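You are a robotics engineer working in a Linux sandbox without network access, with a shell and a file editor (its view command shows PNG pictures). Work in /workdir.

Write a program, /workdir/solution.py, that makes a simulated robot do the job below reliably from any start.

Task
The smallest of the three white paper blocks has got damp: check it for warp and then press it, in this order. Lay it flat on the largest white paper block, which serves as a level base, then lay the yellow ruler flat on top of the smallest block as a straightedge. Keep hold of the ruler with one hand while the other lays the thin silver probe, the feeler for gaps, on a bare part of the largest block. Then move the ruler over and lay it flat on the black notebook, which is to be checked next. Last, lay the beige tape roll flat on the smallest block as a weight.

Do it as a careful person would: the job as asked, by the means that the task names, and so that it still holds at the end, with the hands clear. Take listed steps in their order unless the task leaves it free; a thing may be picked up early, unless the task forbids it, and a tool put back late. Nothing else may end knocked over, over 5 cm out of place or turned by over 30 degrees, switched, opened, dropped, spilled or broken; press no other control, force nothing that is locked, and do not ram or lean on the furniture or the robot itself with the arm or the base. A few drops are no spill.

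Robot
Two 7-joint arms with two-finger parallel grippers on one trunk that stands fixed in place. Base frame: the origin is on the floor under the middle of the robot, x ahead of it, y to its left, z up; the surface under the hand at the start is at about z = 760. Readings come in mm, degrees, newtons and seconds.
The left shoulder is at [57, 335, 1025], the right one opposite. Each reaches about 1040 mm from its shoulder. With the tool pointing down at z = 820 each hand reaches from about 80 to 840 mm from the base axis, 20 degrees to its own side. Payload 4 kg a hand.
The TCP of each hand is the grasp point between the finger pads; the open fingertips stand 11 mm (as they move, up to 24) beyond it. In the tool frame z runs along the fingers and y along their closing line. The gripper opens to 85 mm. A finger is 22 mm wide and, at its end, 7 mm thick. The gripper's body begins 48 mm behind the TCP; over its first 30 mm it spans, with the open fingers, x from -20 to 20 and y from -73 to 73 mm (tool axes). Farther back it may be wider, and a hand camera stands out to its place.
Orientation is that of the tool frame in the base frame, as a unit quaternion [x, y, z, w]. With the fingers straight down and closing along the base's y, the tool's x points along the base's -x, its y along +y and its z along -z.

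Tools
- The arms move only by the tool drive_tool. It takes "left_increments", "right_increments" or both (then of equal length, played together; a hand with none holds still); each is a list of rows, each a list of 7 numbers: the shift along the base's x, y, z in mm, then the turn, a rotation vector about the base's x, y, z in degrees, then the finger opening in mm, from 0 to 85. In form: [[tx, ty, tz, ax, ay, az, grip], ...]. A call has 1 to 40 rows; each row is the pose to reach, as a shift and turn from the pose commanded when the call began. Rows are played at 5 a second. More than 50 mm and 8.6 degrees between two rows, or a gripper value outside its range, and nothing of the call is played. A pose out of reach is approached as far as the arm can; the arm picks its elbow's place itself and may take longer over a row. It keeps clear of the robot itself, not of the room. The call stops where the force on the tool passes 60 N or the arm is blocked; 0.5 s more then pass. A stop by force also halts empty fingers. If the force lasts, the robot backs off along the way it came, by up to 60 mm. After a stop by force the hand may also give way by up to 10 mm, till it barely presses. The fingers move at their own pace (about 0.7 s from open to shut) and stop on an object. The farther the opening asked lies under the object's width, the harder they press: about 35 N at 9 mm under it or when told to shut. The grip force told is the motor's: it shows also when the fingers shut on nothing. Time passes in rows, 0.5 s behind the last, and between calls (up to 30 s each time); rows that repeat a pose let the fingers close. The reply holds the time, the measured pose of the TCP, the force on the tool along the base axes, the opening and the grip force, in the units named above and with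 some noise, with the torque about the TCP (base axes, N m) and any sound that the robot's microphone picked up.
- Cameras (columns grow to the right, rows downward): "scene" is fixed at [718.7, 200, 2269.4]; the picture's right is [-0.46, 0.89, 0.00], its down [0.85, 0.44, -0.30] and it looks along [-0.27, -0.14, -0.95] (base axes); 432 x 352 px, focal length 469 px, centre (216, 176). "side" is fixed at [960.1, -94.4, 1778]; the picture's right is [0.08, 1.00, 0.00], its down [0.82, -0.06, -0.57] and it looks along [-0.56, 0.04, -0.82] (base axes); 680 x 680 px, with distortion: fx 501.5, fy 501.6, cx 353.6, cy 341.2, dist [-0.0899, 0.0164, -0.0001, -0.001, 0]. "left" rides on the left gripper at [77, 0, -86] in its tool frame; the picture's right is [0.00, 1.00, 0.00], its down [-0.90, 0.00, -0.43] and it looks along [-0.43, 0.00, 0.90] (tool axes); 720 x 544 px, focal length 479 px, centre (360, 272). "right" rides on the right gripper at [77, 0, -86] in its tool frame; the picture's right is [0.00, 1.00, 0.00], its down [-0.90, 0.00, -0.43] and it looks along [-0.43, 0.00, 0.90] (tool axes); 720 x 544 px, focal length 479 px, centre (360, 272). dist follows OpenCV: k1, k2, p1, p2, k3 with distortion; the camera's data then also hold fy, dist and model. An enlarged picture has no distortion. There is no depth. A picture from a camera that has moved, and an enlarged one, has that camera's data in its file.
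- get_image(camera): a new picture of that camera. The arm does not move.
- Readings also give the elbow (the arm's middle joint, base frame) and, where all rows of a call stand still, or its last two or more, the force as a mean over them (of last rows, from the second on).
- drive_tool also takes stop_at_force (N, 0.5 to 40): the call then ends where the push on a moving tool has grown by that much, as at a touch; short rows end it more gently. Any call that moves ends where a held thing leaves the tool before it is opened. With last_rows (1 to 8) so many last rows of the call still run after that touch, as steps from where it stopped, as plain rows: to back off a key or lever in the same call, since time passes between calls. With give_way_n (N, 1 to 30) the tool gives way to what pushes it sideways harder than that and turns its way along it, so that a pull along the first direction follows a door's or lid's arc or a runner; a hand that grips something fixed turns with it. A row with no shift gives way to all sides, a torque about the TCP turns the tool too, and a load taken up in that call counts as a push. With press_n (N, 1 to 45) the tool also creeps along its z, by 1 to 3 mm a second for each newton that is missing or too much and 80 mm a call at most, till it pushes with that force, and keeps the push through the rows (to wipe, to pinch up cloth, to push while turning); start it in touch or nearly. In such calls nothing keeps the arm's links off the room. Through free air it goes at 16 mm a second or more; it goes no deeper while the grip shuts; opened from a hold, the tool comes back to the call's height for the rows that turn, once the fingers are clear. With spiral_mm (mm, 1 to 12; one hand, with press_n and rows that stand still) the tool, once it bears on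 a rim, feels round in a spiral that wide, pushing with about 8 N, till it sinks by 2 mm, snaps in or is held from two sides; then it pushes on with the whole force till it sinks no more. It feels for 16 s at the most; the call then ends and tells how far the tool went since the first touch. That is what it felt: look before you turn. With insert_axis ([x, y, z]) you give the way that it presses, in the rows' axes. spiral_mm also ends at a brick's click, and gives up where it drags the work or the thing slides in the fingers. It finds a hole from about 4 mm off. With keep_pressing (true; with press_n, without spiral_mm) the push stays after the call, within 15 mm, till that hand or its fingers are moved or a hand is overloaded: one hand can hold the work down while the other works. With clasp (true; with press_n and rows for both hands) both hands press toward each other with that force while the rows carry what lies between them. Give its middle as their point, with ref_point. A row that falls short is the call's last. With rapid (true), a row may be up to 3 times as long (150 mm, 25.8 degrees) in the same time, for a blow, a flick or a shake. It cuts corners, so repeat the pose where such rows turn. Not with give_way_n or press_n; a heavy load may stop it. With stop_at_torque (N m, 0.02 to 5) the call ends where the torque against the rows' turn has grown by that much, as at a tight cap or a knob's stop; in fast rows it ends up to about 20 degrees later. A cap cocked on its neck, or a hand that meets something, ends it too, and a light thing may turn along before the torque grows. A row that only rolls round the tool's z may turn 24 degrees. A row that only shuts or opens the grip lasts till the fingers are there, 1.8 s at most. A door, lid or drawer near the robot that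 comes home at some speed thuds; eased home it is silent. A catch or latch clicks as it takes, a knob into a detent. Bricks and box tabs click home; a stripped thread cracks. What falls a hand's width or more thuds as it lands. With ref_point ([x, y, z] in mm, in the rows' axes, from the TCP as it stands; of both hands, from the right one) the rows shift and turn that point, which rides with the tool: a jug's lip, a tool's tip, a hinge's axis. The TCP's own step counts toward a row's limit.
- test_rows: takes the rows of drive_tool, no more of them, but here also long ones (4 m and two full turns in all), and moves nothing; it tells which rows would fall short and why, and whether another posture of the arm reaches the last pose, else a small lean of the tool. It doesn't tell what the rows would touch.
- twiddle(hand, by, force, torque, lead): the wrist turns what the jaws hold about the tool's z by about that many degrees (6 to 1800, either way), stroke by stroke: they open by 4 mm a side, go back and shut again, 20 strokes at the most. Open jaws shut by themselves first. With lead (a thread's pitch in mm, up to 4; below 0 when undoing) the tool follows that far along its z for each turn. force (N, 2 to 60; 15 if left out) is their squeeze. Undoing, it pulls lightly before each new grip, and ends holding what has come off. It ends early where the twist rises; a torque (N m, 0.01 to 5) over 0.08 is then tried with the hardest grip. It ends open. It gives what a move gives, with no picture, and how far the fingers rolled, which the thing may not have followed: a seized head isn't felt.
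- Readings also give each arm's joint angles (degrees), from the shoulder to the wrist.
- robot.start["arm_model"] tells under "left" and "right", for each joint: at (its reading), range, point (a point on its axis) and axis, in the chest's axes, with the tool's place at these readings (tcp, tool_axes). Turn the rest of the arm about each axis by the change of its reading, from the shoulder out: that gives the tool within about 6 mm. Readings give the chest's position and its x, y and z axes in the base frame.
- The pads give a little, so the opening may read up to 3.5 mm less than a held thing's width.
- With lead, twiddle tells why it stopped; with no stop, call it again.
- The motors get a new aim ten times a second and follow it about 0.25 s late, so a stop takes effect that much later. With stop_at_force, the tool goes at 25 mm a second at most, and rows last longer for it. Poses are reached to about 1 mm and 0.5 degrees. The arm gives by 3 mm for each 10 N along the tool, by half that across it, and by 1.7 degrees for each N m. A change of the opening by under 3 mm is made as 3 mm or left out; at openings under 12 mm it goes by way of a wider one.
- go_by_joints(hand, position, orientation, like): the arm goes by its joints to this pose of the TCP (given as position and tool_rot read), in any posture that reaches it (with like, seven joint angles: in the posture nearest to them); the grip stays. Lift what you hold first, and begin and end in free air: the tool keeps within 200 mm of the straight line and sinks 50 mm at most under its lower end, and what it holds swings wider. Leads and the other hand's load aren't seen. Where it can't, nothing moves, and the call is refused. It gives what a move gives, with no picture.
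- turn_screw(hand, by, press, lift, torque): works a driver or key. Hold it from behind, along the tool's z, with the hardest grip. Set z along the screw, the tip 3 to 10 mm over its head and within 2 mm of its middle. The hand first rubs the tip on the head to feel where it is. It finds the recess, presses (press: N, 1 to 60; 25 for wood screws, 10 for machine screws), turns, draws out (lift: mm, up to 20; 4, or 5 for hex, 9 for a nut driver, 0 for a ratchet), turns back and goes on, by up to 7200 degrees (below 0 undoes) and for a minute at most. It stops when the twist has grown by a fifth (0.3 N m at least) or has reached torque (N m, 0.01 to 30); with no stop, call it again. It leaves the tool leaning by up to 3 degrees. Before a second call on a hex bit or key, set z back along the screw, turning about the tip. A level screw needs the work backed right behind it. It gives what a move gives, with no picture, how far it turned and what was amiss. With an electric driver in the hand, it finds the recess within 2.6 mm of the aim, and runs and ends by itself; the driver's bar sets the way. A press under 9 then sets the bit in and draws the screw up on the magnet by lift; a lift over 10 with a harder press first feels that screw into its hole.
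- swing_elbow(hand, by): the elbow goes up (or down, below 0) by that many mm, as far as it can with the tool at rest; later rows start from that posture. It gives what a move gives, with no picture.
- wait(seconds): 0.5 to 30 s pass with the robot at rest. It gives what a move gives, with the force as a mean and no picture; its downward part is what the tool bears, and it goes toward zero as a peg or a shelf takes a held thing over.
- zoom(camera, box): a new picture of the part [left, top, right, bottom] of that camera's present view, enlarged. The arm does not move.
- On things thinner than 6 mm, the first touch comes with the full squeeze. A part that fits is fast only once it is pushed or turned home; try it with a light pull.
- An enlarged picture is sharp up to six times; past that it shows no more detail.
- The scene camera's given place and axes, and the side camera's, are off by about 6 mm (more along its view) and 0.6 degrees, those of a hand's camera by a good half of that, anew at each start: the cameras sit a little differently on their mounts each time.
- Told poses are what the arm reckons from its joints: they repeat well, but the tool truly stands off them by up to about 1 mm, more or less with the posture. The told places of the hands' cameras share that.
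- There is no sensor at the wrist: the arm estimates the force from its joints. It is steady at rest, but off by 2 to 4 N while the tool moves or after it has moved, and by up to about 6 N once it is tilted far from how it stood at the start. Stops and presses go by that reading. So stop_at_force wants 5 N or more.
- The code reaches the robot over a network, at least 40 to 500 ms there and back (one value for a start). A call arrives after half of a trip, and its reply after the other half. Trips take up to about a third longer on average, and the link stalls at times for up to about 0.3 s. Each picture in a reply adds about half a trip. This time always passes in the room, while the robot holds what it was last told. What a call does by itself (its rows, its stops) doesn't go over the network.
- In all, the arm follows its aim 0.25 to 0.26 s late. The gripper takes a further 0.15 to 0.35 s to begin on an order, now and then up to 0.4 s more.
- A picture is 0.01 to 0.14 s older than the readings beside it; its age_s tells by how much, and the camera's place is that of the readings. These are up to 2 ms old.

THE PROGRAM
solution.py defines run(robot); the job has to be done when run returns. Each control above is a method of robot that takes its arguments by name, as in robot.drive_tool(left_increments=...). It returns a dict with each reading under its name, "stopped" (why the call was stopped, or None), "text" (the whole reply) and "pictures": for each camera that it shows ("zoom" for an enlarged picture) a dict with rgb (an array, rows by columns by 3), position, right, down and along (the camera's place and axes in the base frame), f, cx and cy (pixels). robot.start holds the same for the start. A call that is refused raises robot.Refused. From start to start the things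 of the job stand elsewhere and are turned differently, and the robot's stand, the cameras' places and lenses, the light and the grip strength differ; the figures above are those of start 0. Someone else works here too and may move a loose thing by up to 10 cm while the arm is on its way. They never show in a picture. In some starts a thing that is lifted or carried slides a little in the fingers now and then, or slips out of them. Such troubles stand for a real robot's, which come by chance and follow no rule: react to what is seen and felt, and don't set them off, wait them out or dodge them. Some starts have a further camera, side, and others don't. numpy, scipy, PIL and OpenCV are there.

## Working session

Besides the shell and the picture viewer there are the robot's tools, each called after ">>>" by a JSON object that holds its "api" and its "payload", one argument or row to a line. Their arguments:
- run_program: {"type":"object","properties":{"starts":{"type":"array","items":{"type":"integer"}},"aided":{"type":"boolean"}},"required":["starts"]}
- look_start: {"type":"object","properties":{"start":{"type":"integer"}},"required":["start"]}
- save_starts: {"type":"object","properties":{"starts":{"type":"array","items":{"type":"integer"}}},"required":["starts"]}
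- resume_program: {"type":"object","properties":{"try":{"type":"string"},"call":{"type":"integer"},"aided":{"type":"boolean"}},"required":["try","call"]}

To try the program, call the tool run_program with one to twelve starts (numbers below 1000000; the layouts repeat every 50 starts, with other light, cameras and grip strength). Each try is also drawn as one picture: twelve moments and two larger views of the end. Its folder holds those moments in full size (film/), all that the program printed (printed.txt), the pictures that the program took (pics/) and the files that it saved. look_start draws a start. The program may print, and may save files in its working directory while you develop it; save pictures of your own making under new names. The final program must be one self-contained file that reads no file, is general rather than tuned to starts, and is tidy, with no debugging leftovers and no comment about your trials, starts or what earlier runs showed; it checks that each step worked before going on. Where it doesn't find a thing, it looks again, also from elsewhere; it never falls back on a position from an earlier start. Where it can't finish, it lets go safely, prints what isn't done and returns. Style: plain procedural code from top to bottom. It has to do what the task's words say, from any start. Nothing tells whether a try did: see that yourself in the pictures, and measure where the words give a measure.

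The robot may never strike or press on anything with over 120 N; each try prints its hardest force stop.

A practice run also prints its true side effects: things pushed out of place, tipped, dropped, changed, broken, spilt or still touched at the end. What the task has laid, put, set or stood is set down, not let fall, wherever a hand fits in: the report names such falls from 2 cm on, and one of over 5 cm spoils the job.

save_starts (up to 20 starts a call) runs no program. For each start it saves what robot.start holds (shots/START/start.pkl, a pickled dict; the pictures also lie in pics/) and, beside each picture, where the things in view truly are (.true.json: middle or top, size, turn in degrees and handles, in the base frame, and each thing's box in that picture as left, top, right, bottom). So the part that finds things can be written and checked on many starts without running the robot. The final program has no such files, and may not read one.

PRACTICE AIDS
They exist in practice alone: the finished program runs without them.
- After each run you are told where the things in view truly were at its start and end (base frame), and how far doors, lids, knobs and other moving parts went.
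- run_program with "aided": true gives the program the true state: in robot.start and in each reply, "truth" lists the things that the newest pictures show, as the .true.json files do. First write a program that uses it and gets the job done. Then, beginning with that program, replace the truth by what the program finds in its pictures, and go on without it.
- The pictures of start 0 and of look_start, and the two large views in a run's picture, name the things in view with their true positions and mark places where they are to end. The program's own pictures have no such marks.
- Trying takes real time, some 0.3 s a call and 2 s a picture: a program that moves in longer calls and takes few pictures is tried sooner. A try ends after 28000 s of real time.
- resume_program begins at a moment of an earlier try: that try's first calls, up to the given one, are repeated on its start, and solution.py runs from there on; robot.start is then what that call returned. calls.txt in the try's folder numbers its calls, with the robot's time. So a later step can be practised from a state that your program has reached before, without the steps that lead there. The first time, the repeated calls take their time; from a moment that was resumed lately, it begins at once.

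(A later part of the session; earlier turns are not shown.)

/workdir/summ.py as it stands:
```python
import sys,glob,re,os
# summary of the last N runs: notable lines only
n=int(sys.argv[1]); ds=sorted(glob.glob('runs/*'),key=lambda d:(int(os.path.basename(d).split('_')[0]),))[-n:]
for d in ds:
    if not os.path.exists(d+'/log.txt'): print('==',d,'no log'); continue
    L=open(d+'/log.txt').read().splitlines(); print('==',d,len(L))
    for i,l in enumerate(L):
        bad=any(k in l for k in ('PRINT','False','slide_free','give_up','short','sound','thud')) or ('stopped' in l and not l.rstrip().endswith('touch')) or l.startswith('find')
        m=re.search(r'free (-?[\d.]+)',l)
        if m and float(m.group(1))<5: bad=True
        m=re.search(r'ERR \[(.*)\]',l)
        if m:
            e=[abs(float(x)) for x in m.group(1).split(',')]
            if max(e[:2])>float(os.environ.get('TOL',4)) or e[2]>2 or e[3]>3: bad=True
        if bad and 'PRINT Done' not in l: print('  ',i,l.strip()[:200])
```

>>> {"api": "run_program", "payload": {
  "starts": [51,54,57,58,59,60,61,62,63,64],
  "aided": true
}}

```text
start 51: the program ran to its end; ended at 207 s after 114 calls; force stops 0; side effects: none; picture: runs/014_start51/film.png
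truly, at the start (base frame, mm): postcard block middle [525.0, -261.0, 765.0], turned -171.0 degrees; large paper block middle [434.0, 43.0, 765.0], turned -103.0 degrees; ruler middle [560.0, 350.0, 761.0], turned -90.0 degrees; stirring probe middle [573.0, -99.0, 764.0], turned 93.0 degrees; notebook middle [439.0, 411.0, 766.0], turned -171.0 degrees; masking tape middle [539.0, -467.0, 772.0], turned -114.0 degrees; fine marker middle [684.0, -347.0, 765.0], turned -96.0 degrees; cerulean blue tube middle [684.0, -275.0, 768.0], turned -87.0 degrees; burnt sienna tube middle [678.0, -238.0, 768.0], turned -94.0 degrees; cerulean blue tube cap middle [721.0, -273.0, 770.0], turned -87.0 degrees; burnt sienna tube cap middle [715.0, -240.0, 770.0], turned -94.0 degrees; pencil middle [710.0, -420.0, 764.0], turned 6.0 degrees; marker cap middle [734.0, -351.0, 765.0], turned -96.0 degrees; palette tin middle [680.0, -120.0, 767.0], turned -90.0 degrees; palette tin lid middle [753.0, -120.0, 766.0], turned to 182.0 degrees (shut 0.0, open 182.0); blank half pan middle [820.0, -248.0, 766.0], turned -60.0 degrees
truly, at the end (base frame, mm): postcard block middle [443.0, 91.0, 775.0], turned 168.0 degrees; large paper block middle [434.0, 43.0, 765.0], turned -103.0 degrees; ruler middle [436.0, 410.0, 774.0], turned -82.0 degrees; stirring probe middle [409.0, -54.0, 773.0], turned 167.0 degrees; notebook middle [439.0, 411.0, 766.0], turned -171.0 degrees; masking tape middle [442.0, 90.0, 792.0], turned -112.0 degrees; watercolor block middle [695.0, 450.0, 765.0], turned -87.0 degrees; sponge middle [665.0, 605.0, 776.0]; fine marker middle [684.0, -347.0, 765.0], turned -96.0 degrees; pencil middle [710.0, -420.0, 764.0], turned 6.0 degrees; cerulean blue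 tube middle [684.0, -275.0, 768.0], turned -87.0 degrees; marker cap middle [734.0, -351.0, 765.0], turned -96.0 degrees; burnt sienna tube middle [678.0, -238.0, 768.0], turned -94.0 degrees; cerulean blue tube cap middle [721.0, -273.0, 770.0], turned -87.0 degrees; arylide yellow deep half pan middle [717.0, 267.0, 765.0], turned 4.0 degrees; burnt sienna tube cap middle [715.0, -240.0, 770.0], turned -94.0 degrees
truly, parts that move: palette tin lid turns from 0 (shut) to 182 (open) degrees: 182 at the start, 182 to 182 on the way, 182 at the end; scale tare button slides from 0 (shut) to 2 (open) mm: -0 at the start, -0 to -0 on the way, -0 at the end
The fingers met something beside the ruler.
The tape is not in the right hand.
Done.

start 54: the program ran to its end; ended at 157 s after 94 calls; force stops 0; side effects: none; picture: runs/014_start54/film.png
truly, at the start (base frame, mm): postcard block middle [508.0, -185.0, 765.0], turned -166.0 degrees; large paper block middle [530.0, 50.0, 765.0], turned -90.0 degrees; ruler middle [610.0, 350.0, 761.0], turned -90.0 degrees; stirring probe middle [654.0, -239.0, 764.0], turned -81.0 degrees; notebook middle [490.0, 370.0, 766.0], turned 0.0 degrees; masking tape middle [521.0, -464.0, 772.0], turned -143.0 degrees; quinacridone gold half pan middle [748.0, 210.0, 765.0], turned 12.0 degrees; quinacridone gold tube middle [734.0, 56.0, 766.0], turned 3.0 degrees; naphthol red half pan middle [758.0, 180.0, 765.0], turned -92.0 degrees; alizarin crimson half pan middle [758.0, 159.0, 765.0], turned -91.0 degrees; ultramarine blue half pan middle [757.0, 132.0, 765.0], turned -84.0 degrees; french ultramarine half pan middle [753.0, 108.0, 765.0], turned -84.0 degrees; quinacridone red half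 pan middle [766.0, 200.0, 765.0], turned -98.0 degrees; quinacridone burnt orange half pan middle [764.0, 225.0, 765.0], turned -55.0 degrees; sap green half pan middle [755.0, 88.0, 765.0], turned -92.0 degrees; leaf green half pan middle [755.0, 65.0, 765.0], turned -88.0 degrees
truly, at the end (base frame, mm): postcard block middle [525.0, 96.0, 775.0], turned 178.0 degrees; large paper block middle [530.0, 50.0, 765.0], turned -90.0 degrees; ruler middle [492.0, 370.0, 774.0], turned -90.0 degrees; stirring probe middle [530.0, -50.0, 773.0], turned 0.0 degrees; notebook middle [490.0, 370.0, 766.0], turned 0.0 degrees; masking tape middle [524.0, 94.0, 792.0], turned -144.0 degrees; sponge middle [715.0, 605.0, 776.0]; watercolor block middle [745.0, 450.0, 765.0], turned -87.0 degrees; fine marker middle [734.0, -347.0, 765.0], turned -96.0 degrees; pencil middle [760.0, -420.0, 764.0], turned 6.0 degrees; cerulean blue tube middle [734.0, -275.0, 768.0], turned -87.0 degrees; burnt sienna tube middle [728.0, -238.0, 768.0], turned -94.0 degrees; marker cap middle [784.0, -351.0, 765.0], turned -96.0 degrees; cerulean blue tube cap middle [771.0, -273.0, 770.0], turned -87.0 degrees; arylide yellow deep half pan middle [767.0, 267.0, 765.0], turned 4.0 degrees; burnt sienna tube cap middle [765.0, -240.0, 770.0], turned -94.0 degrees
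truly, parts that move: palette tin lid turns from 0 (shut) to 182 (open) degrees: 182 at the start, 182 to 182 on the way, 182 at the end; scale tare button slides from 0 (shut) to 2 (open) mm: -0 at the start, -0 to -0 on the way, -0 at the end
Done.

start 57: the program ran to its end; ended at 154 s after 95 calls; force stops 0; side effects: none; picture: runs/014_start57/film.png
truly, at the start (base frame, mm): postcard block middle [405.0, -248.0, 765.0], turned -104.0 degrees; large paper block middle [410.0, 17.0, 765.0], turned 171.0 degrees; ruler middle [523.0, 389.0, 761.0], turned 83.0 degrees; stirring probe middle [510.0, -200.0, 764.0], turned -90.0 degrees; notebook middle [365.0, 363.0, 766.0], turned -7.0 degrees; masking tape middle [369.0, -428.0, 772.0], turned -83.0 degrees; burnt sienna tube middle [628.0, -238.0, 768.0], turned -94.0 degrees; palette tin middle [630.0, -120.0, 767.0], turned -90.0 degrees; cerulean blue tube middle [634.0, -275.0, 768.0], turned -87.0 degrees; burnt sienna tube cap middle [665.0, -240.0, 770.0], turned -94.0 degrees; cerulean blue tube cap middle [671.0, -273.0, 770.0], turned -87.0 degrees; palette tin lid middle [703.0, -120.0, 766.0], turned to 182.0 degrees (shut 0.0, open 182.0); fine marker middle [634.0, -347.0, 765.0], turned -96.0 degrees; quinacridone gold tube middle [634.0, 56.0, 766.0], turned 3.0 degrees; french ultramarine half pan middle [653.0, 108.0, 765.0], turned -84.0 degrees; ultramarine blue half pan middle [657.0, 132.0, 765.0], turned -84.0 degrees
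truly, at the end (base frame, mm): postcard block middle [459.0, 7.0, 775.0], turned -98.0 degrees; large paper block middle [410.0, 17.0, 765.0], turned 171.0 degrees; ruler middle [370.0, 360.0, 774.0], turned 83.0 degrees; stirring probe middle [309.0, 35.0, 773.0], turned -100.0 degrees; notebook middle [365.0, 363.0, 766.0], turned -7.0 degrees; masking tape middle [456.0, 7.0, 792.0], turned -84.0 degrees; watercolor block middle [645.0, 450.0, 765.0], turned -87.0 degrees; fine marker middle [634.0, -347.0, 765.0], turned -96.0 degrees; sponge middle [615.0, 605.0, 776.0]; pencil middle [660.0, -420.0, 764.0], turned 6.0 degrees; cerulean blue tube middle [634.0, -275.0, 768.0], turned -87.0 degrees; marker cap middle [684.0, -352.0, 765.0], turned -96.0 degrees; burnt sienna tube middle [628.0, -238.0, 768.0], turned -94.0 degrees; cerulean blue tube cap middle [671.0, -273.0, 770.0], turned -87.0 degrees; arylide yellow deep half pan middle [667.0, 266.0, 765.0], turned 4.0 degrees; round brush middle [743.0, 451.0, 764.0], turned 91.0 degrees
truly, parts that move: palette tin lid turns from 0 (shut) to 182 (open) degrees: 182 at the start, 182 to 182 on the way, 182 at the end; scale tare button slides from 0 (shut) to 2 (open) mm: -0 at the start, -0 to -0 on the way, -0 at the end
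Done.

start 58: the program ran to its end; ended at 251 s after 145 calls; force stops 0; side effects: none; picture: runs/014_start58/film.png
truly, at the start (base frame, mm): postcard block middle [542.0, -320.0, 765.0], turned -81.0 degrees; large paper block middle [500.0, -77.0, 765.0], turned 80.0 degrees; ruler middle [610.0, 300.0, 761.0], turned -90.0 degrees; stirring probe middle [581.0, -427.0, 764.0], turned -180.0 degrees; notebook middle [482.0, 294.0, 766.0], turned -176.0 degrees; masking tape middle [509.0, -547.0, 772.0], turned 176.0 degrees; fine marker middle [734.0, -397.0, 765.0], turned -96.0 degrees; cerulean blue tube middle [734.0, -325.0, 768.0], turned -87.0 degrees; burnt sienna tube middle [728.0, -288.0, 768.0], turned -94.0 degrees; cerulean blue tube cap middle [771.0, -323.0, 770.0], turned -87.0 degrees; burnt sienna tube cap middle [765.0, -290.0, 770.0], turned -94.0 degrees; pencil middle [760.0, -470.0, 764.0], turned 6.0 degrees; marker cap middle [784.0, -402.0, 765.0], turned -96.0 degrees; palette tin middle [730.0, -170.0, 767.0], turned -90.0 degrees; palette tin lid middle [803.0, -170.0, 766.0], turned to 182.0 degrees (shut 0.0, open 182.0); quinacridone gold tube middle [734.0, 6.0, 766.0], turned 3.0 degrees
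truly, at the end (base frame, mm): postcard block middle [507.0, -32.0, 775.0], turned -96.0 degrees; large paper block middle [500.0, -77.0, 765.0], turned 80.0 degrees; ruler middle [485.0, 264.0, 774.0], turned -86.0 degrees; stirring probe middle [478.0, -175.0, 773.0], turned 170.0 degrees; notebook middle [482.0, 294.0, 766.0], turned -176.0 degrees; masking tape middle [505.0, -31.0, 792.0], turned 177.0 degrees; sponge middle [715.0, 555.0, 776.0]; fine marker middle [734.0, -397.0, 765.0], turned -96.0 degrees; watercolor block middle [745.0, 400.0, 765.0], turned -87.0 degrees; pencil middle [760.0, -470.0, 764.0], turned 6.0 degrees; cerulean blue tube middle [734.0, -325.0, 768.0], turned -87.0 degrees; burnt sienna tube middle [728.0, -288.0, 768.0], turned -94.0 degrees; marker cap middle [784.0, -402.0, 765.0], turned -96.0 degrees; cerulean blue tube cap middle [771.0, -323.0, 770.0], turned -87.0 degrees; burnt sienna tube cap middle [765.0, -290.0, 770.0], turned -94.0 degrees
truly, parts that move: palette tin lid turns from 0 (shut) to 182 (open) degrees: 182 at the start, 182 to 182 on the way, 182 at the end
The ruler is not in the left hand.
The ruler is not in the left hand.
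Done.

start 59: the program ran to its end; ended at 344 s after 183 calls; force stops 0; side effects: none; picture: runs/014_start59/film.png
truly, at the start (base frame, mm): postcard block middle [426.0, -179.0, 765.0], turned 99.0 degrees; large paper block middle [461.0, 29.0, 765.0], turned -3.0 degrees; ruler middle [495.0, 280.0, 761.0], turned 174.0 degrees; stirring probe middle [510.0, -358.0, 764.0], turned 4.0 degrees; notebook middle [419.0, 459.0, 766.0], turned -9.0 degrees; masking tape middle [516.0, -516.0, 772.0], turned -33.0 degrees; cerulean blue tube middle [684.0, -275.0, 768.0], turned -87.0 degrees; fine marker middle [684.0, -347.0, 765.0], turned -96.0 degrees; burnt sienna tube middle [678.0, -238.0, 768.0], turned -94.0 degrees; cerulean blue tube cap middle [721.0, -273.0, 770.0], turned -87.0 degrees; burnt sienna tube cap middle [715.0, -240.0, 770.0], turned -94.0 degrees; marker cap middle [734.0, -351.0, 765.0], turned -96.0 degrees; pencil middle [710.0, -420.0, 764.0], turned 6.0 degrees; palette tin middle [680.0, -120.0, 767.0], turned -90.0 degrees; palette tin lid middle [753.0, -120.0, 766.0], turned to 182.0 degrees (shut 0.0, open 182.0); blank half pan middle [820.0, -248.0, 766.0], turned -60.0 degrees
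truly, at the end (base frame, mm): postcard block middle [473.0, 30.0, 775.0], turned 87.0 degrees; large paper block middle [461.0, 29.0, 765.0], turned -3.0 degrees; ruler middle [424.0, 463.0, 774.0], turned -99.0 degrees; stirring probe middle [362.0, 34.0, 773.0], turned -92.0 degrees; notebook middle [419.0, 459.0, 766.0], turned -9.0 degrees; masking tape middle [516.0, -516.0, 772.0], turned -33.0 degrees; watercolor block middle [695.0, 450.0, 765.0], turned -87.0 degrees; sponge middle [665.0, 605.0, 776.0]; fine marker middle [684.0, -347.0, 765.0], turned -96.0 degrees; pencil middle [710.0, -420.0, 764.0], turned 6.0 degrees; cerulean blue tube middle [684.0, -275.0, 768.0], turned -87.0 degrees; marker cap middle [734.0, -351.0, 765.0], turned -96.0 degrees; burnt sienna tube middle [678.0, -238.0, 768.0], turned -94.0 degrees; cerulean blue tube cap middle [721.0, -273.0, 770.0], turned -87.0 degrees; arylide yellow deep half pan middle [717.0, 267.0, 765.0], turned 4.0 degrees; burnt sienna tube cap middle [715.0, -240.0, 770.0], turned -94.0 degrees
truly, parts that move: palette tin lid turns from 0 (shut) to 182 (open) degrees: 182 at the start, 182 to 182 on the way, 182 at the end; mister button slides from 0 (shut) to 6 (open) mm: -0 at the start, -0 to -0 on the way, -0 at the end; fan speed dial turns from 0 (shut) to 120 (open) degrees: 0 at the start, 0 to 0 on the way, 0 at the end
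The fingers met something beside the probe.
The fingers met something beside the probe.
The fingers met something beside the probe.
The fingers met something beside the probe.
The fingers met something beside the probe.
The fingers met something beside the probe.
The fingers met something beside the probe.
The fingers met something beside the probe.
Stopped: the probe could not be picked up. Not done: hold the ruler on it and lay the probe; lay the ruler on the notebook; lay the tape on the small block.

start 60: the program ran to its end; ended at 193 s after 111 calls; force stops 0; side effects: none; picture: runs/014_start60/film.png
truly, at the start (base frame, mm): postcard block middle [425.0, -283.0, 765.0], turned 64.0 degrees; large paper block middle [480.0, 100.0, 765.0], turned -90.0 degrees; ruler middle [560.0, 400.0, 761.0], turned -90.0 degrees; stirring probe middle [604.0, 31.0, 764.0], turned -105.0 degrees; notebook middle [435.0, 436.0, 766.0], turned -1.0 degrees; masking tape middle [411.0, -469.0, 772.0], turned 18.0 degrees; quinacridone gold half pan middle [698.0, 260.0, 765.0], turned 12.0 degrees; arylide yellow deep half pan middle [717.0, 317.0, 765.0], turned 4.0 degrees; quinacridone burnt orange half pan middle [714.0, 275.0, 765.0], turned -55.0 degrees; quinacridone red half pan middle [716.0, 250.0, 765.0], turned -98.0 degrees; naphthol red half pan middle [708.0, 230.0, 765.0], turned -92.0 degrees; alizarin crimson half pan middle [708.0, 209.0, 765.0], turned -91.0 degrees; ultramarine blue half pan middle [707.0, 182.0, 765.0], turned -84.0 degrees; french ultramarine half pan middle [703.0, 158.0, 765.0], turned -84.0 degrees; quinacridone burnt orange tube middle [767.0, 272.0, 768.0], turned -97.0 degrees; quinacridone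 red tube middle [764.0, 250.0, 768.0], turned -97.0 degrees
truly, at the end (base frame, mm): postcard block middle [479.0, 143.0, 775.0], turned 87.0 degrees; large paper block middle [480.0, 100.0, 765.0], turned -90.0 degrees; ruler middle [438.0, 438.0, 774.0], turned -92.0 degrees; stirring probe middle [479.0, 0.0, 773.0], turned 0.0 degrees; notebook middle [435.0, 436.0, 766.0], turned -2.0 degrees; masking tape middle [479.0, 143.0, 792.0], turned 11.0 degrees; watercolor block middle [695.0, 500.0, 765.0], turned -87.0 degrees; pencil middle [710.0, -370.0, 764.0], turned 6.0 degrees; fine marker middle [684.0, -297.0, 765.0], turned -96.0 degrees; sponge middle [665.0, 655.0, 776.0]; arylide yellow deep half pan middle [717.0, 317.0, 765.0], turned 4.0 degrees; quinacridone gold half pan middle [698.0, 260.0, 765.0], turned 12.0 degrees; quinacridone burnt orange half pan middle [714.0, 275.0, 765.0], turned -55.0 degrees; cerulean blue tube middle [684.0, -225.0, 768.0], turned -87.0 degrees; marker cap middle [734.0, -301.0, 765.0], turned -96.0 degrees; quinacridone red half pan middle [716.0, 250.0, 765.0], turned -98.0 degrees
truly, parts that move: palette tin lid turns from 0 (shut) to 182 (open) degrees: 182 at the start, 182 to 182 on the way, 182 at the end
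The ruler is not in the left hand.
Done.

start 61: the program ran to its end; ended at 214 s after 123 calls; force stops 0; side effects: none; picture: runs/014_start61/film.png
truly, at the start (base frame, mm): postcard block middle [440.0, -208.0, 765.0], turned 175.0 degrees; large paper block middle [474.0, 88.0, 765.0], turned -4.0 degrees; ruler middle [560.0, 350.0, 761.0], turned -90.0 degrees; stirring probe middle [584.0, -160.0, 764.0], turned -57.0 degrees; notebook middle [458.0, 360.0, 766.0], turned -2.0 degrees; masking tape middle [527.0, -448.0, 772.0], turned 30.0 degrees; quinacridone gold half pan middle [698.0, 210.0, 765.0], turned 12.0 degrees; naphthol red half pan middle [708.0, 180.0, 765.0], turned -92.0 degrees; alizarin crimson half pan middle [708.0, 159.0, 765.0], turned -91.0 degrees; quinacridone burnt orange half pan middle [714.0, 225.0, 765.0], turned -56.0 degrees; quinacridone red half pan middle [717.0, 199.0, 765.0], turned -98.0 degrees; ultramarine blue half pan middle [707.0, 132.0, 765.0], turned -84.0 degrees; burnt sienna tube middle [678.0, -238.0, 768.0], turned -94.0 degrees; french ultramarine half pan middle [703.0, 108.0, 765.0], turned -84.0 degrees; cerulean blue tube middle [684.0, -275.0, 768.0], turned -87.0 degrees; arylide yellow deep half pan middle [717.0, 266.0, 765.0], turned 4.0 degrees
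truly, at the end (base frame, mm): postcard block middle [514.0, 84.0, 775.0], turned 177.0 degrees; large paper block middle [474.0, 88.0, 765.0], turned -4.0 degrees; ruler middle [461.0, 359.0, 774.0], turned -92.0 degrees; stirring probe middle [376.0, 93.0, 773.0], turned -93.0 degrees; notebook middle [458.0, 360.0, 766.0], turned -2.0 degrees; masking tape middle [513.0, 84.0, 792.0], turned 31.0 degrees; watercolor block middle [695.0, 450.0, 765.0], turned -87.0 degrees; sponge middle [665.0, 605.0, 776.0]; fine marker middle [684.0, -347.0, 765.0], turned -96.0 degrees; pencil middle [710.0, -420.0, 764.0], turned 6.0 degrees; cerulean blue tube middle [684.0, -275.0, 768.0], turned -87.0 degrees; marker cap middle [734.0, -352.0, 765.0], turned -96.0 degrees; burnt sienna tube middle [678.0, -238.0, 768.0], turned -94.0 degrees; cerulean blue tube cap middle [721.0, -273.0, 770.0], turned -87.0 degrees; arylide yellow deep half pan middle [717.0, 266.0, 765.0], turned 4.0 degrees; burnt sienna tube cap middle [715.0, -240.0, 770.0], turned -94.0 degrees
truly, parts that move: palette tin lid turns from 0 (shut) to 182 (open) degrees: 182 at the start, 182 to 182 on the way, 182 at the end; scale tare button slides from 0 (shut) to 2 (open) mm: -0 at the start, -0 to -0 on the way, -0 at the end
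Done.

start 62: the program ran to its end; ended at 165 s after 95 calls; force stops 0; side effects: none; picture: runs/014_start62/film.png
truly, at the start (base frame, mm): postcard block middle [450.0, -165.0, 765.0], turned 40.0 degrees; large paper block middle [509.0, 68.0, 765.0], turned 5.0 degrees; ruler middle [561.0, 392.0, 761.0], turned 94.0 degrees; stirring probe middle [560.0, -200.0, 764.0], turned -90.0 degrees; notebook middle [438.0, 529.0, 766.0], turned -8.0 degrees; masking tape middle [540.0, -504.0, 772.0], turned 34.0 degrees; burnt sienna tube middle [678.0, -238.0, 768.0], turned -94.0 degrees; palette tin middle [680.0, -120.0, 767.0], turned -90.0 degrees; cerulean blue tube middle [684.0, -275.0, 768.0], turned -87.0 degrees; burnt sienna tube cap middle [715.0, -240.0, 770.0], turned -94.0 degrees; quinacridone gold half pan middle [698.0, 210.0, 765.0], turned 12.0 degrees; naphthol red half pan middle [708.0, 180.0, 765.0], turned -92.0 degrees; alizarin crimson half pan middle [708.0, 159.0, 765.0], turned -91.0 degrees; cerulean blue tube cap middle [721.0, -273.0, 770.0], turned -87.0 degrees; ultramarine blue half pan middle [707.0, 132.0, 765.0], turned -84.0 degrees; quinacridone red half pan middle [717.0, 199.0, 765.0], turned -98.0 degrees
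truly, at the end (base frame, mm): postcard block middle [543.0, 71.0, 775.0], turned 6.0 degrees; large paper block middle [509.0, 68.0, 765.0], turned 5.0 degrees; ruler middle [439.0, 527.0, 774.0], turned 83.0 degrees; stirring probe middle [409.0, 60.0, 773.0], turned -85.0 degrees; notebook middle [438.0, 529.0, 766.0], turned -8.0 degrees; masking tape middle [542.0, 68.0, 792.0], turned 33.0 degrees; watercolor block middle [695.0, 450.0, 765.0], turned -87.0 degrees; sponge middle [665.0, 605.0, 776.0]; fine marker middle [684.0, -347.0, 765.0], turned -96.0 degrees; pencil middle [710.0, -420.0, 764.0], turned 6.0 degrees; cerulean blue tube middle [684.0, -275.0, 768.0], turned -87.0 degrees; marker cap middle [734.0, -352.0, 765.0], turned -96.0 degrees; burnt sienna tube middle [678.0, -238.0, 768.0], turned -94.0 degrees; cerulean blue tube cap middle [721.0, -273.0, 770.0], turned -87.0 degrees; arylide yellow deep half pan middle [717.0, 266.0, 765.0], turned 4.0 degrees; burnt sienna tube cap middle [715.0, -240.0, 770.0], turned -94.0 degrees
truly, parts that move: palette tin lid turns from 0 (shut) to 182 (open) degrees: 182 at the start, 182 to 182 on the way, 182 at the end; scale tare button slides from 0 (shut) to 2 (open) mm: -0 at the start, -0 to -0 on the way, -0 at the end
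Done.

start 63: the program ran to its end; ended at 411 s after 259 calls; force stops 0; side effects: none; picture: runs/014_start63/film.png
truly, at the start (base frame, mm): postcard block middle [374.0, -228.0, 765.0], turned 161.0 degrees; large paper block middle [388.0, 2.0, 765.0], turned -95.0 degrees; ruler middle [528.0, 344.0, 761.0], turned 86.0 degrees; stirring probe middle [535.0, -238.0, 764.0], turned -95.0 degrees; notebook middle [399.0, 424.0, 766.0], turned 174.0 degrees; masking tape middle [391.0, -449.0, 772.0], turned 144.0 degrees; quinacridone gold half pan middle [648.0, 210.0, 765.0], turned 12.0 degrees; naphthol red half pan middle [658.0, 180.0, 765.0], turned -92.0 degrees; quinacridone burnt orange half pan middle [664.0, 225.0, 765.0], turned -56.0 degrees; alizarin crimson half pan middle [658.0, 159.0, 765.0], turned -91.0 degrees; quinacridone red half pan middle [667.0, 199.0, 765.0], turned -98.0 degrees; ultramarine blue half pan middle [657.0, 132.0, 765.0], turned -84.0 degrees; arylide yellow deep half pan middle [667.0, 266.0, 765.0], turned 4.0 degrees; french ultramarine half pan middle [653.0, 108.0, 765.0], turned -84.0 degrees; burnt sienna tube middle [628.0, -238.0, 768.0], turned -94.0 degrees; cerulean blue tube middle [634.0, -275.0, 768.0], turned -87.0 degrees
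truly, at the end (base frame, mm): postcard block middle [395.0, 43.0, 775.0], turned 176.0 degrees; large paper block middle [388.0, 2.0, 765.0], turned -95.0 degrees; ruler middle [395.0, 425.0, 774.0], turned 85.0 degrees; stirring probe middle [371.0, -96.0, 773.0], turned -5.0 degrees; notebook middle [399.0, 424.0, 766.0], turned 174.0 degrees; masking tape middle [395.0, 41.0, 792.0], turned 146.0 degrees; watercolor block middle [645.0, 450.0, 765.0], turned -87.0 degrees; sponge middle [615.0, 605.0, 776.0]; fine marker middle [634.0, -347.0, 765.0], turned -96.0 degrees; pencil middle [660.0, -420.0, 764.0], turned 6.0 degrees; cerulean blue tube middle [634.0, -275.0, 768.0], turned -87.0 degrees; marker cap middle [684.0, -352.0, 765.0], turned -96.0 degrees; burnt sienna tube middle [628.0, -238.0, 768.0], turned -94.0 degrees; cerulean blue tube cap middle [671.0, -273.0, 770.0], turned -87.0 degrees; arylide yellow deep half pan middle [667.0, 266.0, 765.0], turned 4.0 degrees; round brush middle [743.0, 451.0, 764.0], turned 91.0 degrees
truly, parts that move: palette tin lid turns from 0 (shut) to 182 (open) degrees: 182 at the start, 182 to 182 on the way, 182 at the end
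The probe is not in the right hand.
The ruler is not in the left hand.
The ruler is not in the left hand.
The ruler is not in the left hand.
The ruler is not in the left hand.
The ruler is not in the left hand.
Done.

start 64: the program ran to its end; ended at 184 s after 94 calls; force stops 0; side effects: none; picture: runs/014_start64/film.png
truly, at the start (base frame, mm): postcard block middle [435.0, -246.0, 765.0], turned 180.0 degrees; large paper block middle [527.0, 34.0, 765.0], turned -93.0 degrees; ruler middle [566.0, 393.0, 761.0], turned 97.0 degrees; stirring probe middle [606.0, -191.0, 764.0], turned 98.0 degrees; notebook middle [429.0, 430.0, 766.0], turned -172.0 degrees; masking tape middle [526.0, -394.0, 772.0], turned 135.0 degrees; quinacridone gold half pan middle [698.0, 210.0, 765.0], turned 12.0 degrees; arylide yellow deep half pan middle [717.0, 267.0, 765.0], turned 4.0 degrees; quinacridone burnt orange half pan middle [714.0, 225.0, 765.0], turned -55.0 degrees; burnt sienna tube middle [678.0, -238.0, 768.0], turned -94.0 degrees; quinacridone red half pan middle [716.0, 200.0, 765.0], turned -98.0 degrees; naphthol red half pan middle [708.0, 180.0, 765.0], turned -92.0 degrees; palette tin middle [680.0, -120.0, 767.0], turned -90.0 degrees; alizarin crimson half pan middle [708.0, 159.0, 765.0], turned -91.0 degrees; cerulean blue tube middle [684.0, -275.0, 768.0], turned -87.0 degrees; watercolor block middle [695.0, 450.0, 765.0], turned -87.0 degrees
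truly, at the end (base frame, mm): postcard block middle [527.0, 82.0, 775.0], turned 176.0 degrees; large paper block middle [527.0, 34.0, 765.0], turned -93.0 degrees; ruler middle [424.0, 428.0, 774.0], turned 98.0 degrees; stirring probe middle [518.0, -65.0, 773.0], turned 177.0 degrees; notebook middle [429.0, 430.0, 766.0], turned -172.0 degrees; masking tape middle [526.0, 80.0, 792.0], turned 133.0 degrees; watercolor block middle [695.0, 450.0, 765.0], turned -87.0 degrees; sponge middle [665.0, 605.0, 776.0]; fine marker middle [684.0, -347.0, 765.0], turned -96.0 degrees; pencil middle [710.0, -420.0, 764.0], turned 6.0 degrees; cerulean blue tube middle [684.0, -275.0, 768.0], turned -87.0 degrees; marker cap middle [734.0, -351.0, 765.0], turned -96.0 degrees; burnt sienna tube middle [678.0, -238.0, 768.0], turned -94.0 degrees; cerulean blue tube cap middle [721.0, -273.0, 770.0], turned -87.0 degrees; arylide yellow deep half pan middle [717.0, 267.0, 765.0], turned 4.0 degrees; burnt sienna tube cap middle [715.0, -240.0, 770.0], turned -94.0 degrees
truly, parts that move: palette tin lid turns from 0 (shut) to 182 (open) degrees: 182 at the start, 182 to 182 on the way, 182 at the end
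Done.
```

```bash
cd /workdir && python3 summ.py 10 | cut -c1-180 | grep -v "^   [0-9]* find" | awk '/^==/{n=0} {n++; if(n<16) print}'
```

```text
== runs/014_start54 186Traceback (most recent call last):
  File "/workdir/summ.py", line 13, in <module>
    e=[abs(float(x)) for x in m.group(1).split(',')]
           ~~~~~^^^
ValueError: could not convert string to float: ' 0.0] cpu 2.1 seen 1.00 agree 0.98 worst 0.94 pin 1 at [528.0'
```

```bash
cd /workdir && grep -v "^    view" runs/014_start59/log.txt | cut -c1-200 | grep -n "" | sed -n '6,14p;40,66p'
```

```text
6:   mounts [-3.  -1.4  2.9 -0.2 -0.2 -0.3] [ 1.6  2.5 -9.7 -0.   0.5 -0.3] cpu 3.1
7:   recognise large block True [459.8, 30.0, 177.8, 760.0] ERR [-1.2, 1.0, 0.8, 0.0] cpu 2.0 seen 1.00 agree 0.99 worst 0.97 pin 1 at [460.0, 30.0, 178.0, 760.0]
8:   recognise small block True [426.3, -179.6, 98.9, 760.0] ERR [0.3, -0.6, -0.1, 0.0] cpu 1.1 seen 1.00 agree 0.97 worst 0.91 pin 1 at [426.0, -180.0, 99.0, 760.0]
9:   recognise notebook True [421.3, 460.6, 80.5, 760.0] ERR [2.3, 1.6, -0.5, 0.0] cpu 1.7 seen 1.00 agree 0.98 worst 0.97 pin 1 at [421.0, 461.0, 81.0, 760.0]
10:   recognise ruler True [493.0, 281.9, 174.1, 760.0] ERR [-2.0, 1.9, 0.1, 0.4] cpu 2.0 seen 1.00 agree 0.96 worst 0.95 pin 1 at [493.0, 282.0, 174.0, 760.0]
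11:   recognise probe True [490.1, -361.2, 4.3, 760.0] ERR [2.0, -1.6, 0.3, -0.4] cpu 4.8 seen 1.00 agree 0.85 worst 0.78 pin 0 at [490.0, -361.0, 4.0, 760.0]
12:   recognise tape False None ERR None cpu 0.6 seen 1.00 agree 0.23 worst 0.06 pin 1 at [664.0, 612.0, 0.0, 760.0]
13:find left tape
14:    10 t29.5 find |l [611.8, 577.2, 1104.2] y35 F[-0.9, -1.2, -0.9] g85.2 j161 
40:    37 t69.9 clasp_move |l [412.5, -93.4, 787.5] y9 F[-4.9, 19.4, 4.3] g0.0 j93 |r [438.8, -262.4, 786.5] y8 F[4.0, -21.8, 0.5] g0.0 j143 
41:    38 t72.6 clasp_move |l [413.2, -92.2, 812.7] y9 F[-4.3, 18.8, -2.2] g0.0 j94 |r [438.5, -261.5, 817.7] y8 F[4.7, -23.1, 0.8] g0.0 j145 
42:        >> postcard block [426.0, -177.0, 793.0] 98.0 tilt 2
43:  -> try_clasp True
44:    39 t78.2 clasp_move |l [511.7, 112.4, 816.4] y-2 F[-1.0, 21.2, -0.9] g0.0 j130 |r [504.2, -55.4, 814.4] y-3 F[-1.1, -21.8, -1.4] g0.0 j118 
45:        >> postcard block [509.0, 29.0, 793.0] 87.0 tilt 0
46:   confirm large block True [459.8, 27.5, 177.9, 760.0] ERR [-1.2, -1.5, 0.9, 0.0] cpu 0.1 seen 0.16 agree 1.00 worst 1.00 pin 0 at [460.0, 27.0, 178.0, 760.0]
47:    42 t81.1 clasp_move |l [511.9, 111.7, 798.3] y-2 F[1.0, 22.4, -1.0] g0.0 j130 |r [505.2, -55.9, 797.0] y-3 F[-0.6, -22.6, 0.8] g0.0 j117 
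48:        >> postcard block [509.0, 29.0, 775.0] 87.0 tilt 0
49:    43 t83.0 unclasp |l [510.0, 120.2, 808.1] y-3 F[-0.2, -2.9, -1.3] g0.0 j132 |r [502.3, -62.9, 807.3] y-3 F[1.1, 1.1, 0.4] g0.0 j119 
50:        >> postcard block [507.0, 29.0, 775.0] 87.0 tilt 0
51:    44 t84.4 unclasp |l [509.9, 120.4, 847.8] y-3 F[0.3, -1.4, -0.5] g0.0 j134 |r [502.5, -63.7, 848.7] y-3 F[0.4, -0.5, 0.4] g0.0 j121 
52:    45 t85.2 lay_small_block |l [509.9, 120.3, 847.9] y-3 F[0.2, -1.0, -0.2] g0.0 j134 |r [502.4, -63.4, 847.1] y-3 F[0.7, -0.4, 0.2] g0.0 j121 
53:    46 t87.9 park |l [439.3, 460.1, 979.8] y45 F[-0.4, -3.1, -1.2] g0.0 j132 
54:locate right large block small block
55:    47 t89.9 locate |r [452.5, 8.4, 1054.2] y30 F[1.5, 0.0, -0.1] g85.2 j144 
56:   confirm large block True [461.1, 28.1, 177.8, 760.0] ERR [0.1, -0.9, 0.8, 0.0] cpu 0.0 seen 0.85 agree 1.00 worst 0.99 pin 1 at [461.0, 28.0, 178.0, 760.0]
57:   confirm small block True [507.4, 28.0, 87.5, 770.0] ERR [0.4, -1.0, 0.5, 0.0] cpu 0.0 seen 0.80 agree 1.00 worst 0.99 pin 1 at [507.0, 28.0, 88.0, 770.0]
58:    49 t91.1 park |l [440.3, 461.0, 980.8] y45 F[0.6, -3.1, -1.0] g0.0 j132 
59:pick_up right probe
60:   grip probe mid [0. 0.] turn 0.0 open 18.5 free 79.2
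61:try_pinch right probe
62:    50 t94.5 try_pinch |r [490.4, -360.7, 849.4] y5 F[0.6, 0.6, 0.7] g18.8 j149 
63:   confirm probe True [487.8, -360.7, 3.9, 760.0] ERR [-0.3, -1.1, -0.1, -0.4] cpu 0.1 seen 0.50 agree 1.00 worst 1.00 pin 0 at [488.0, -361.0, 4.0, 760.0]
64:    52 t96.6 try_pinch |r [487.5, -361.6, 819.7] y4 F[0.5, -0.5, 1.2] g18.8 j146 
65:    53 t100.2 touch_down |r [487.4, -361.2, 783.9] y4 F[0.4, 0.5, 1.9] g18.8 j143 stopped in row 14 (right hand): touch
66:   confirm probe True [488.6, -360.3, 3.7, 760.0] ERR [0.5, -0.8, -0.3, -0.4] cpu 0.1 seen 0.21 agree 1.00 worst 1.00 pin 0 at [489.0, -360.0, 4.0, 760.0]
```

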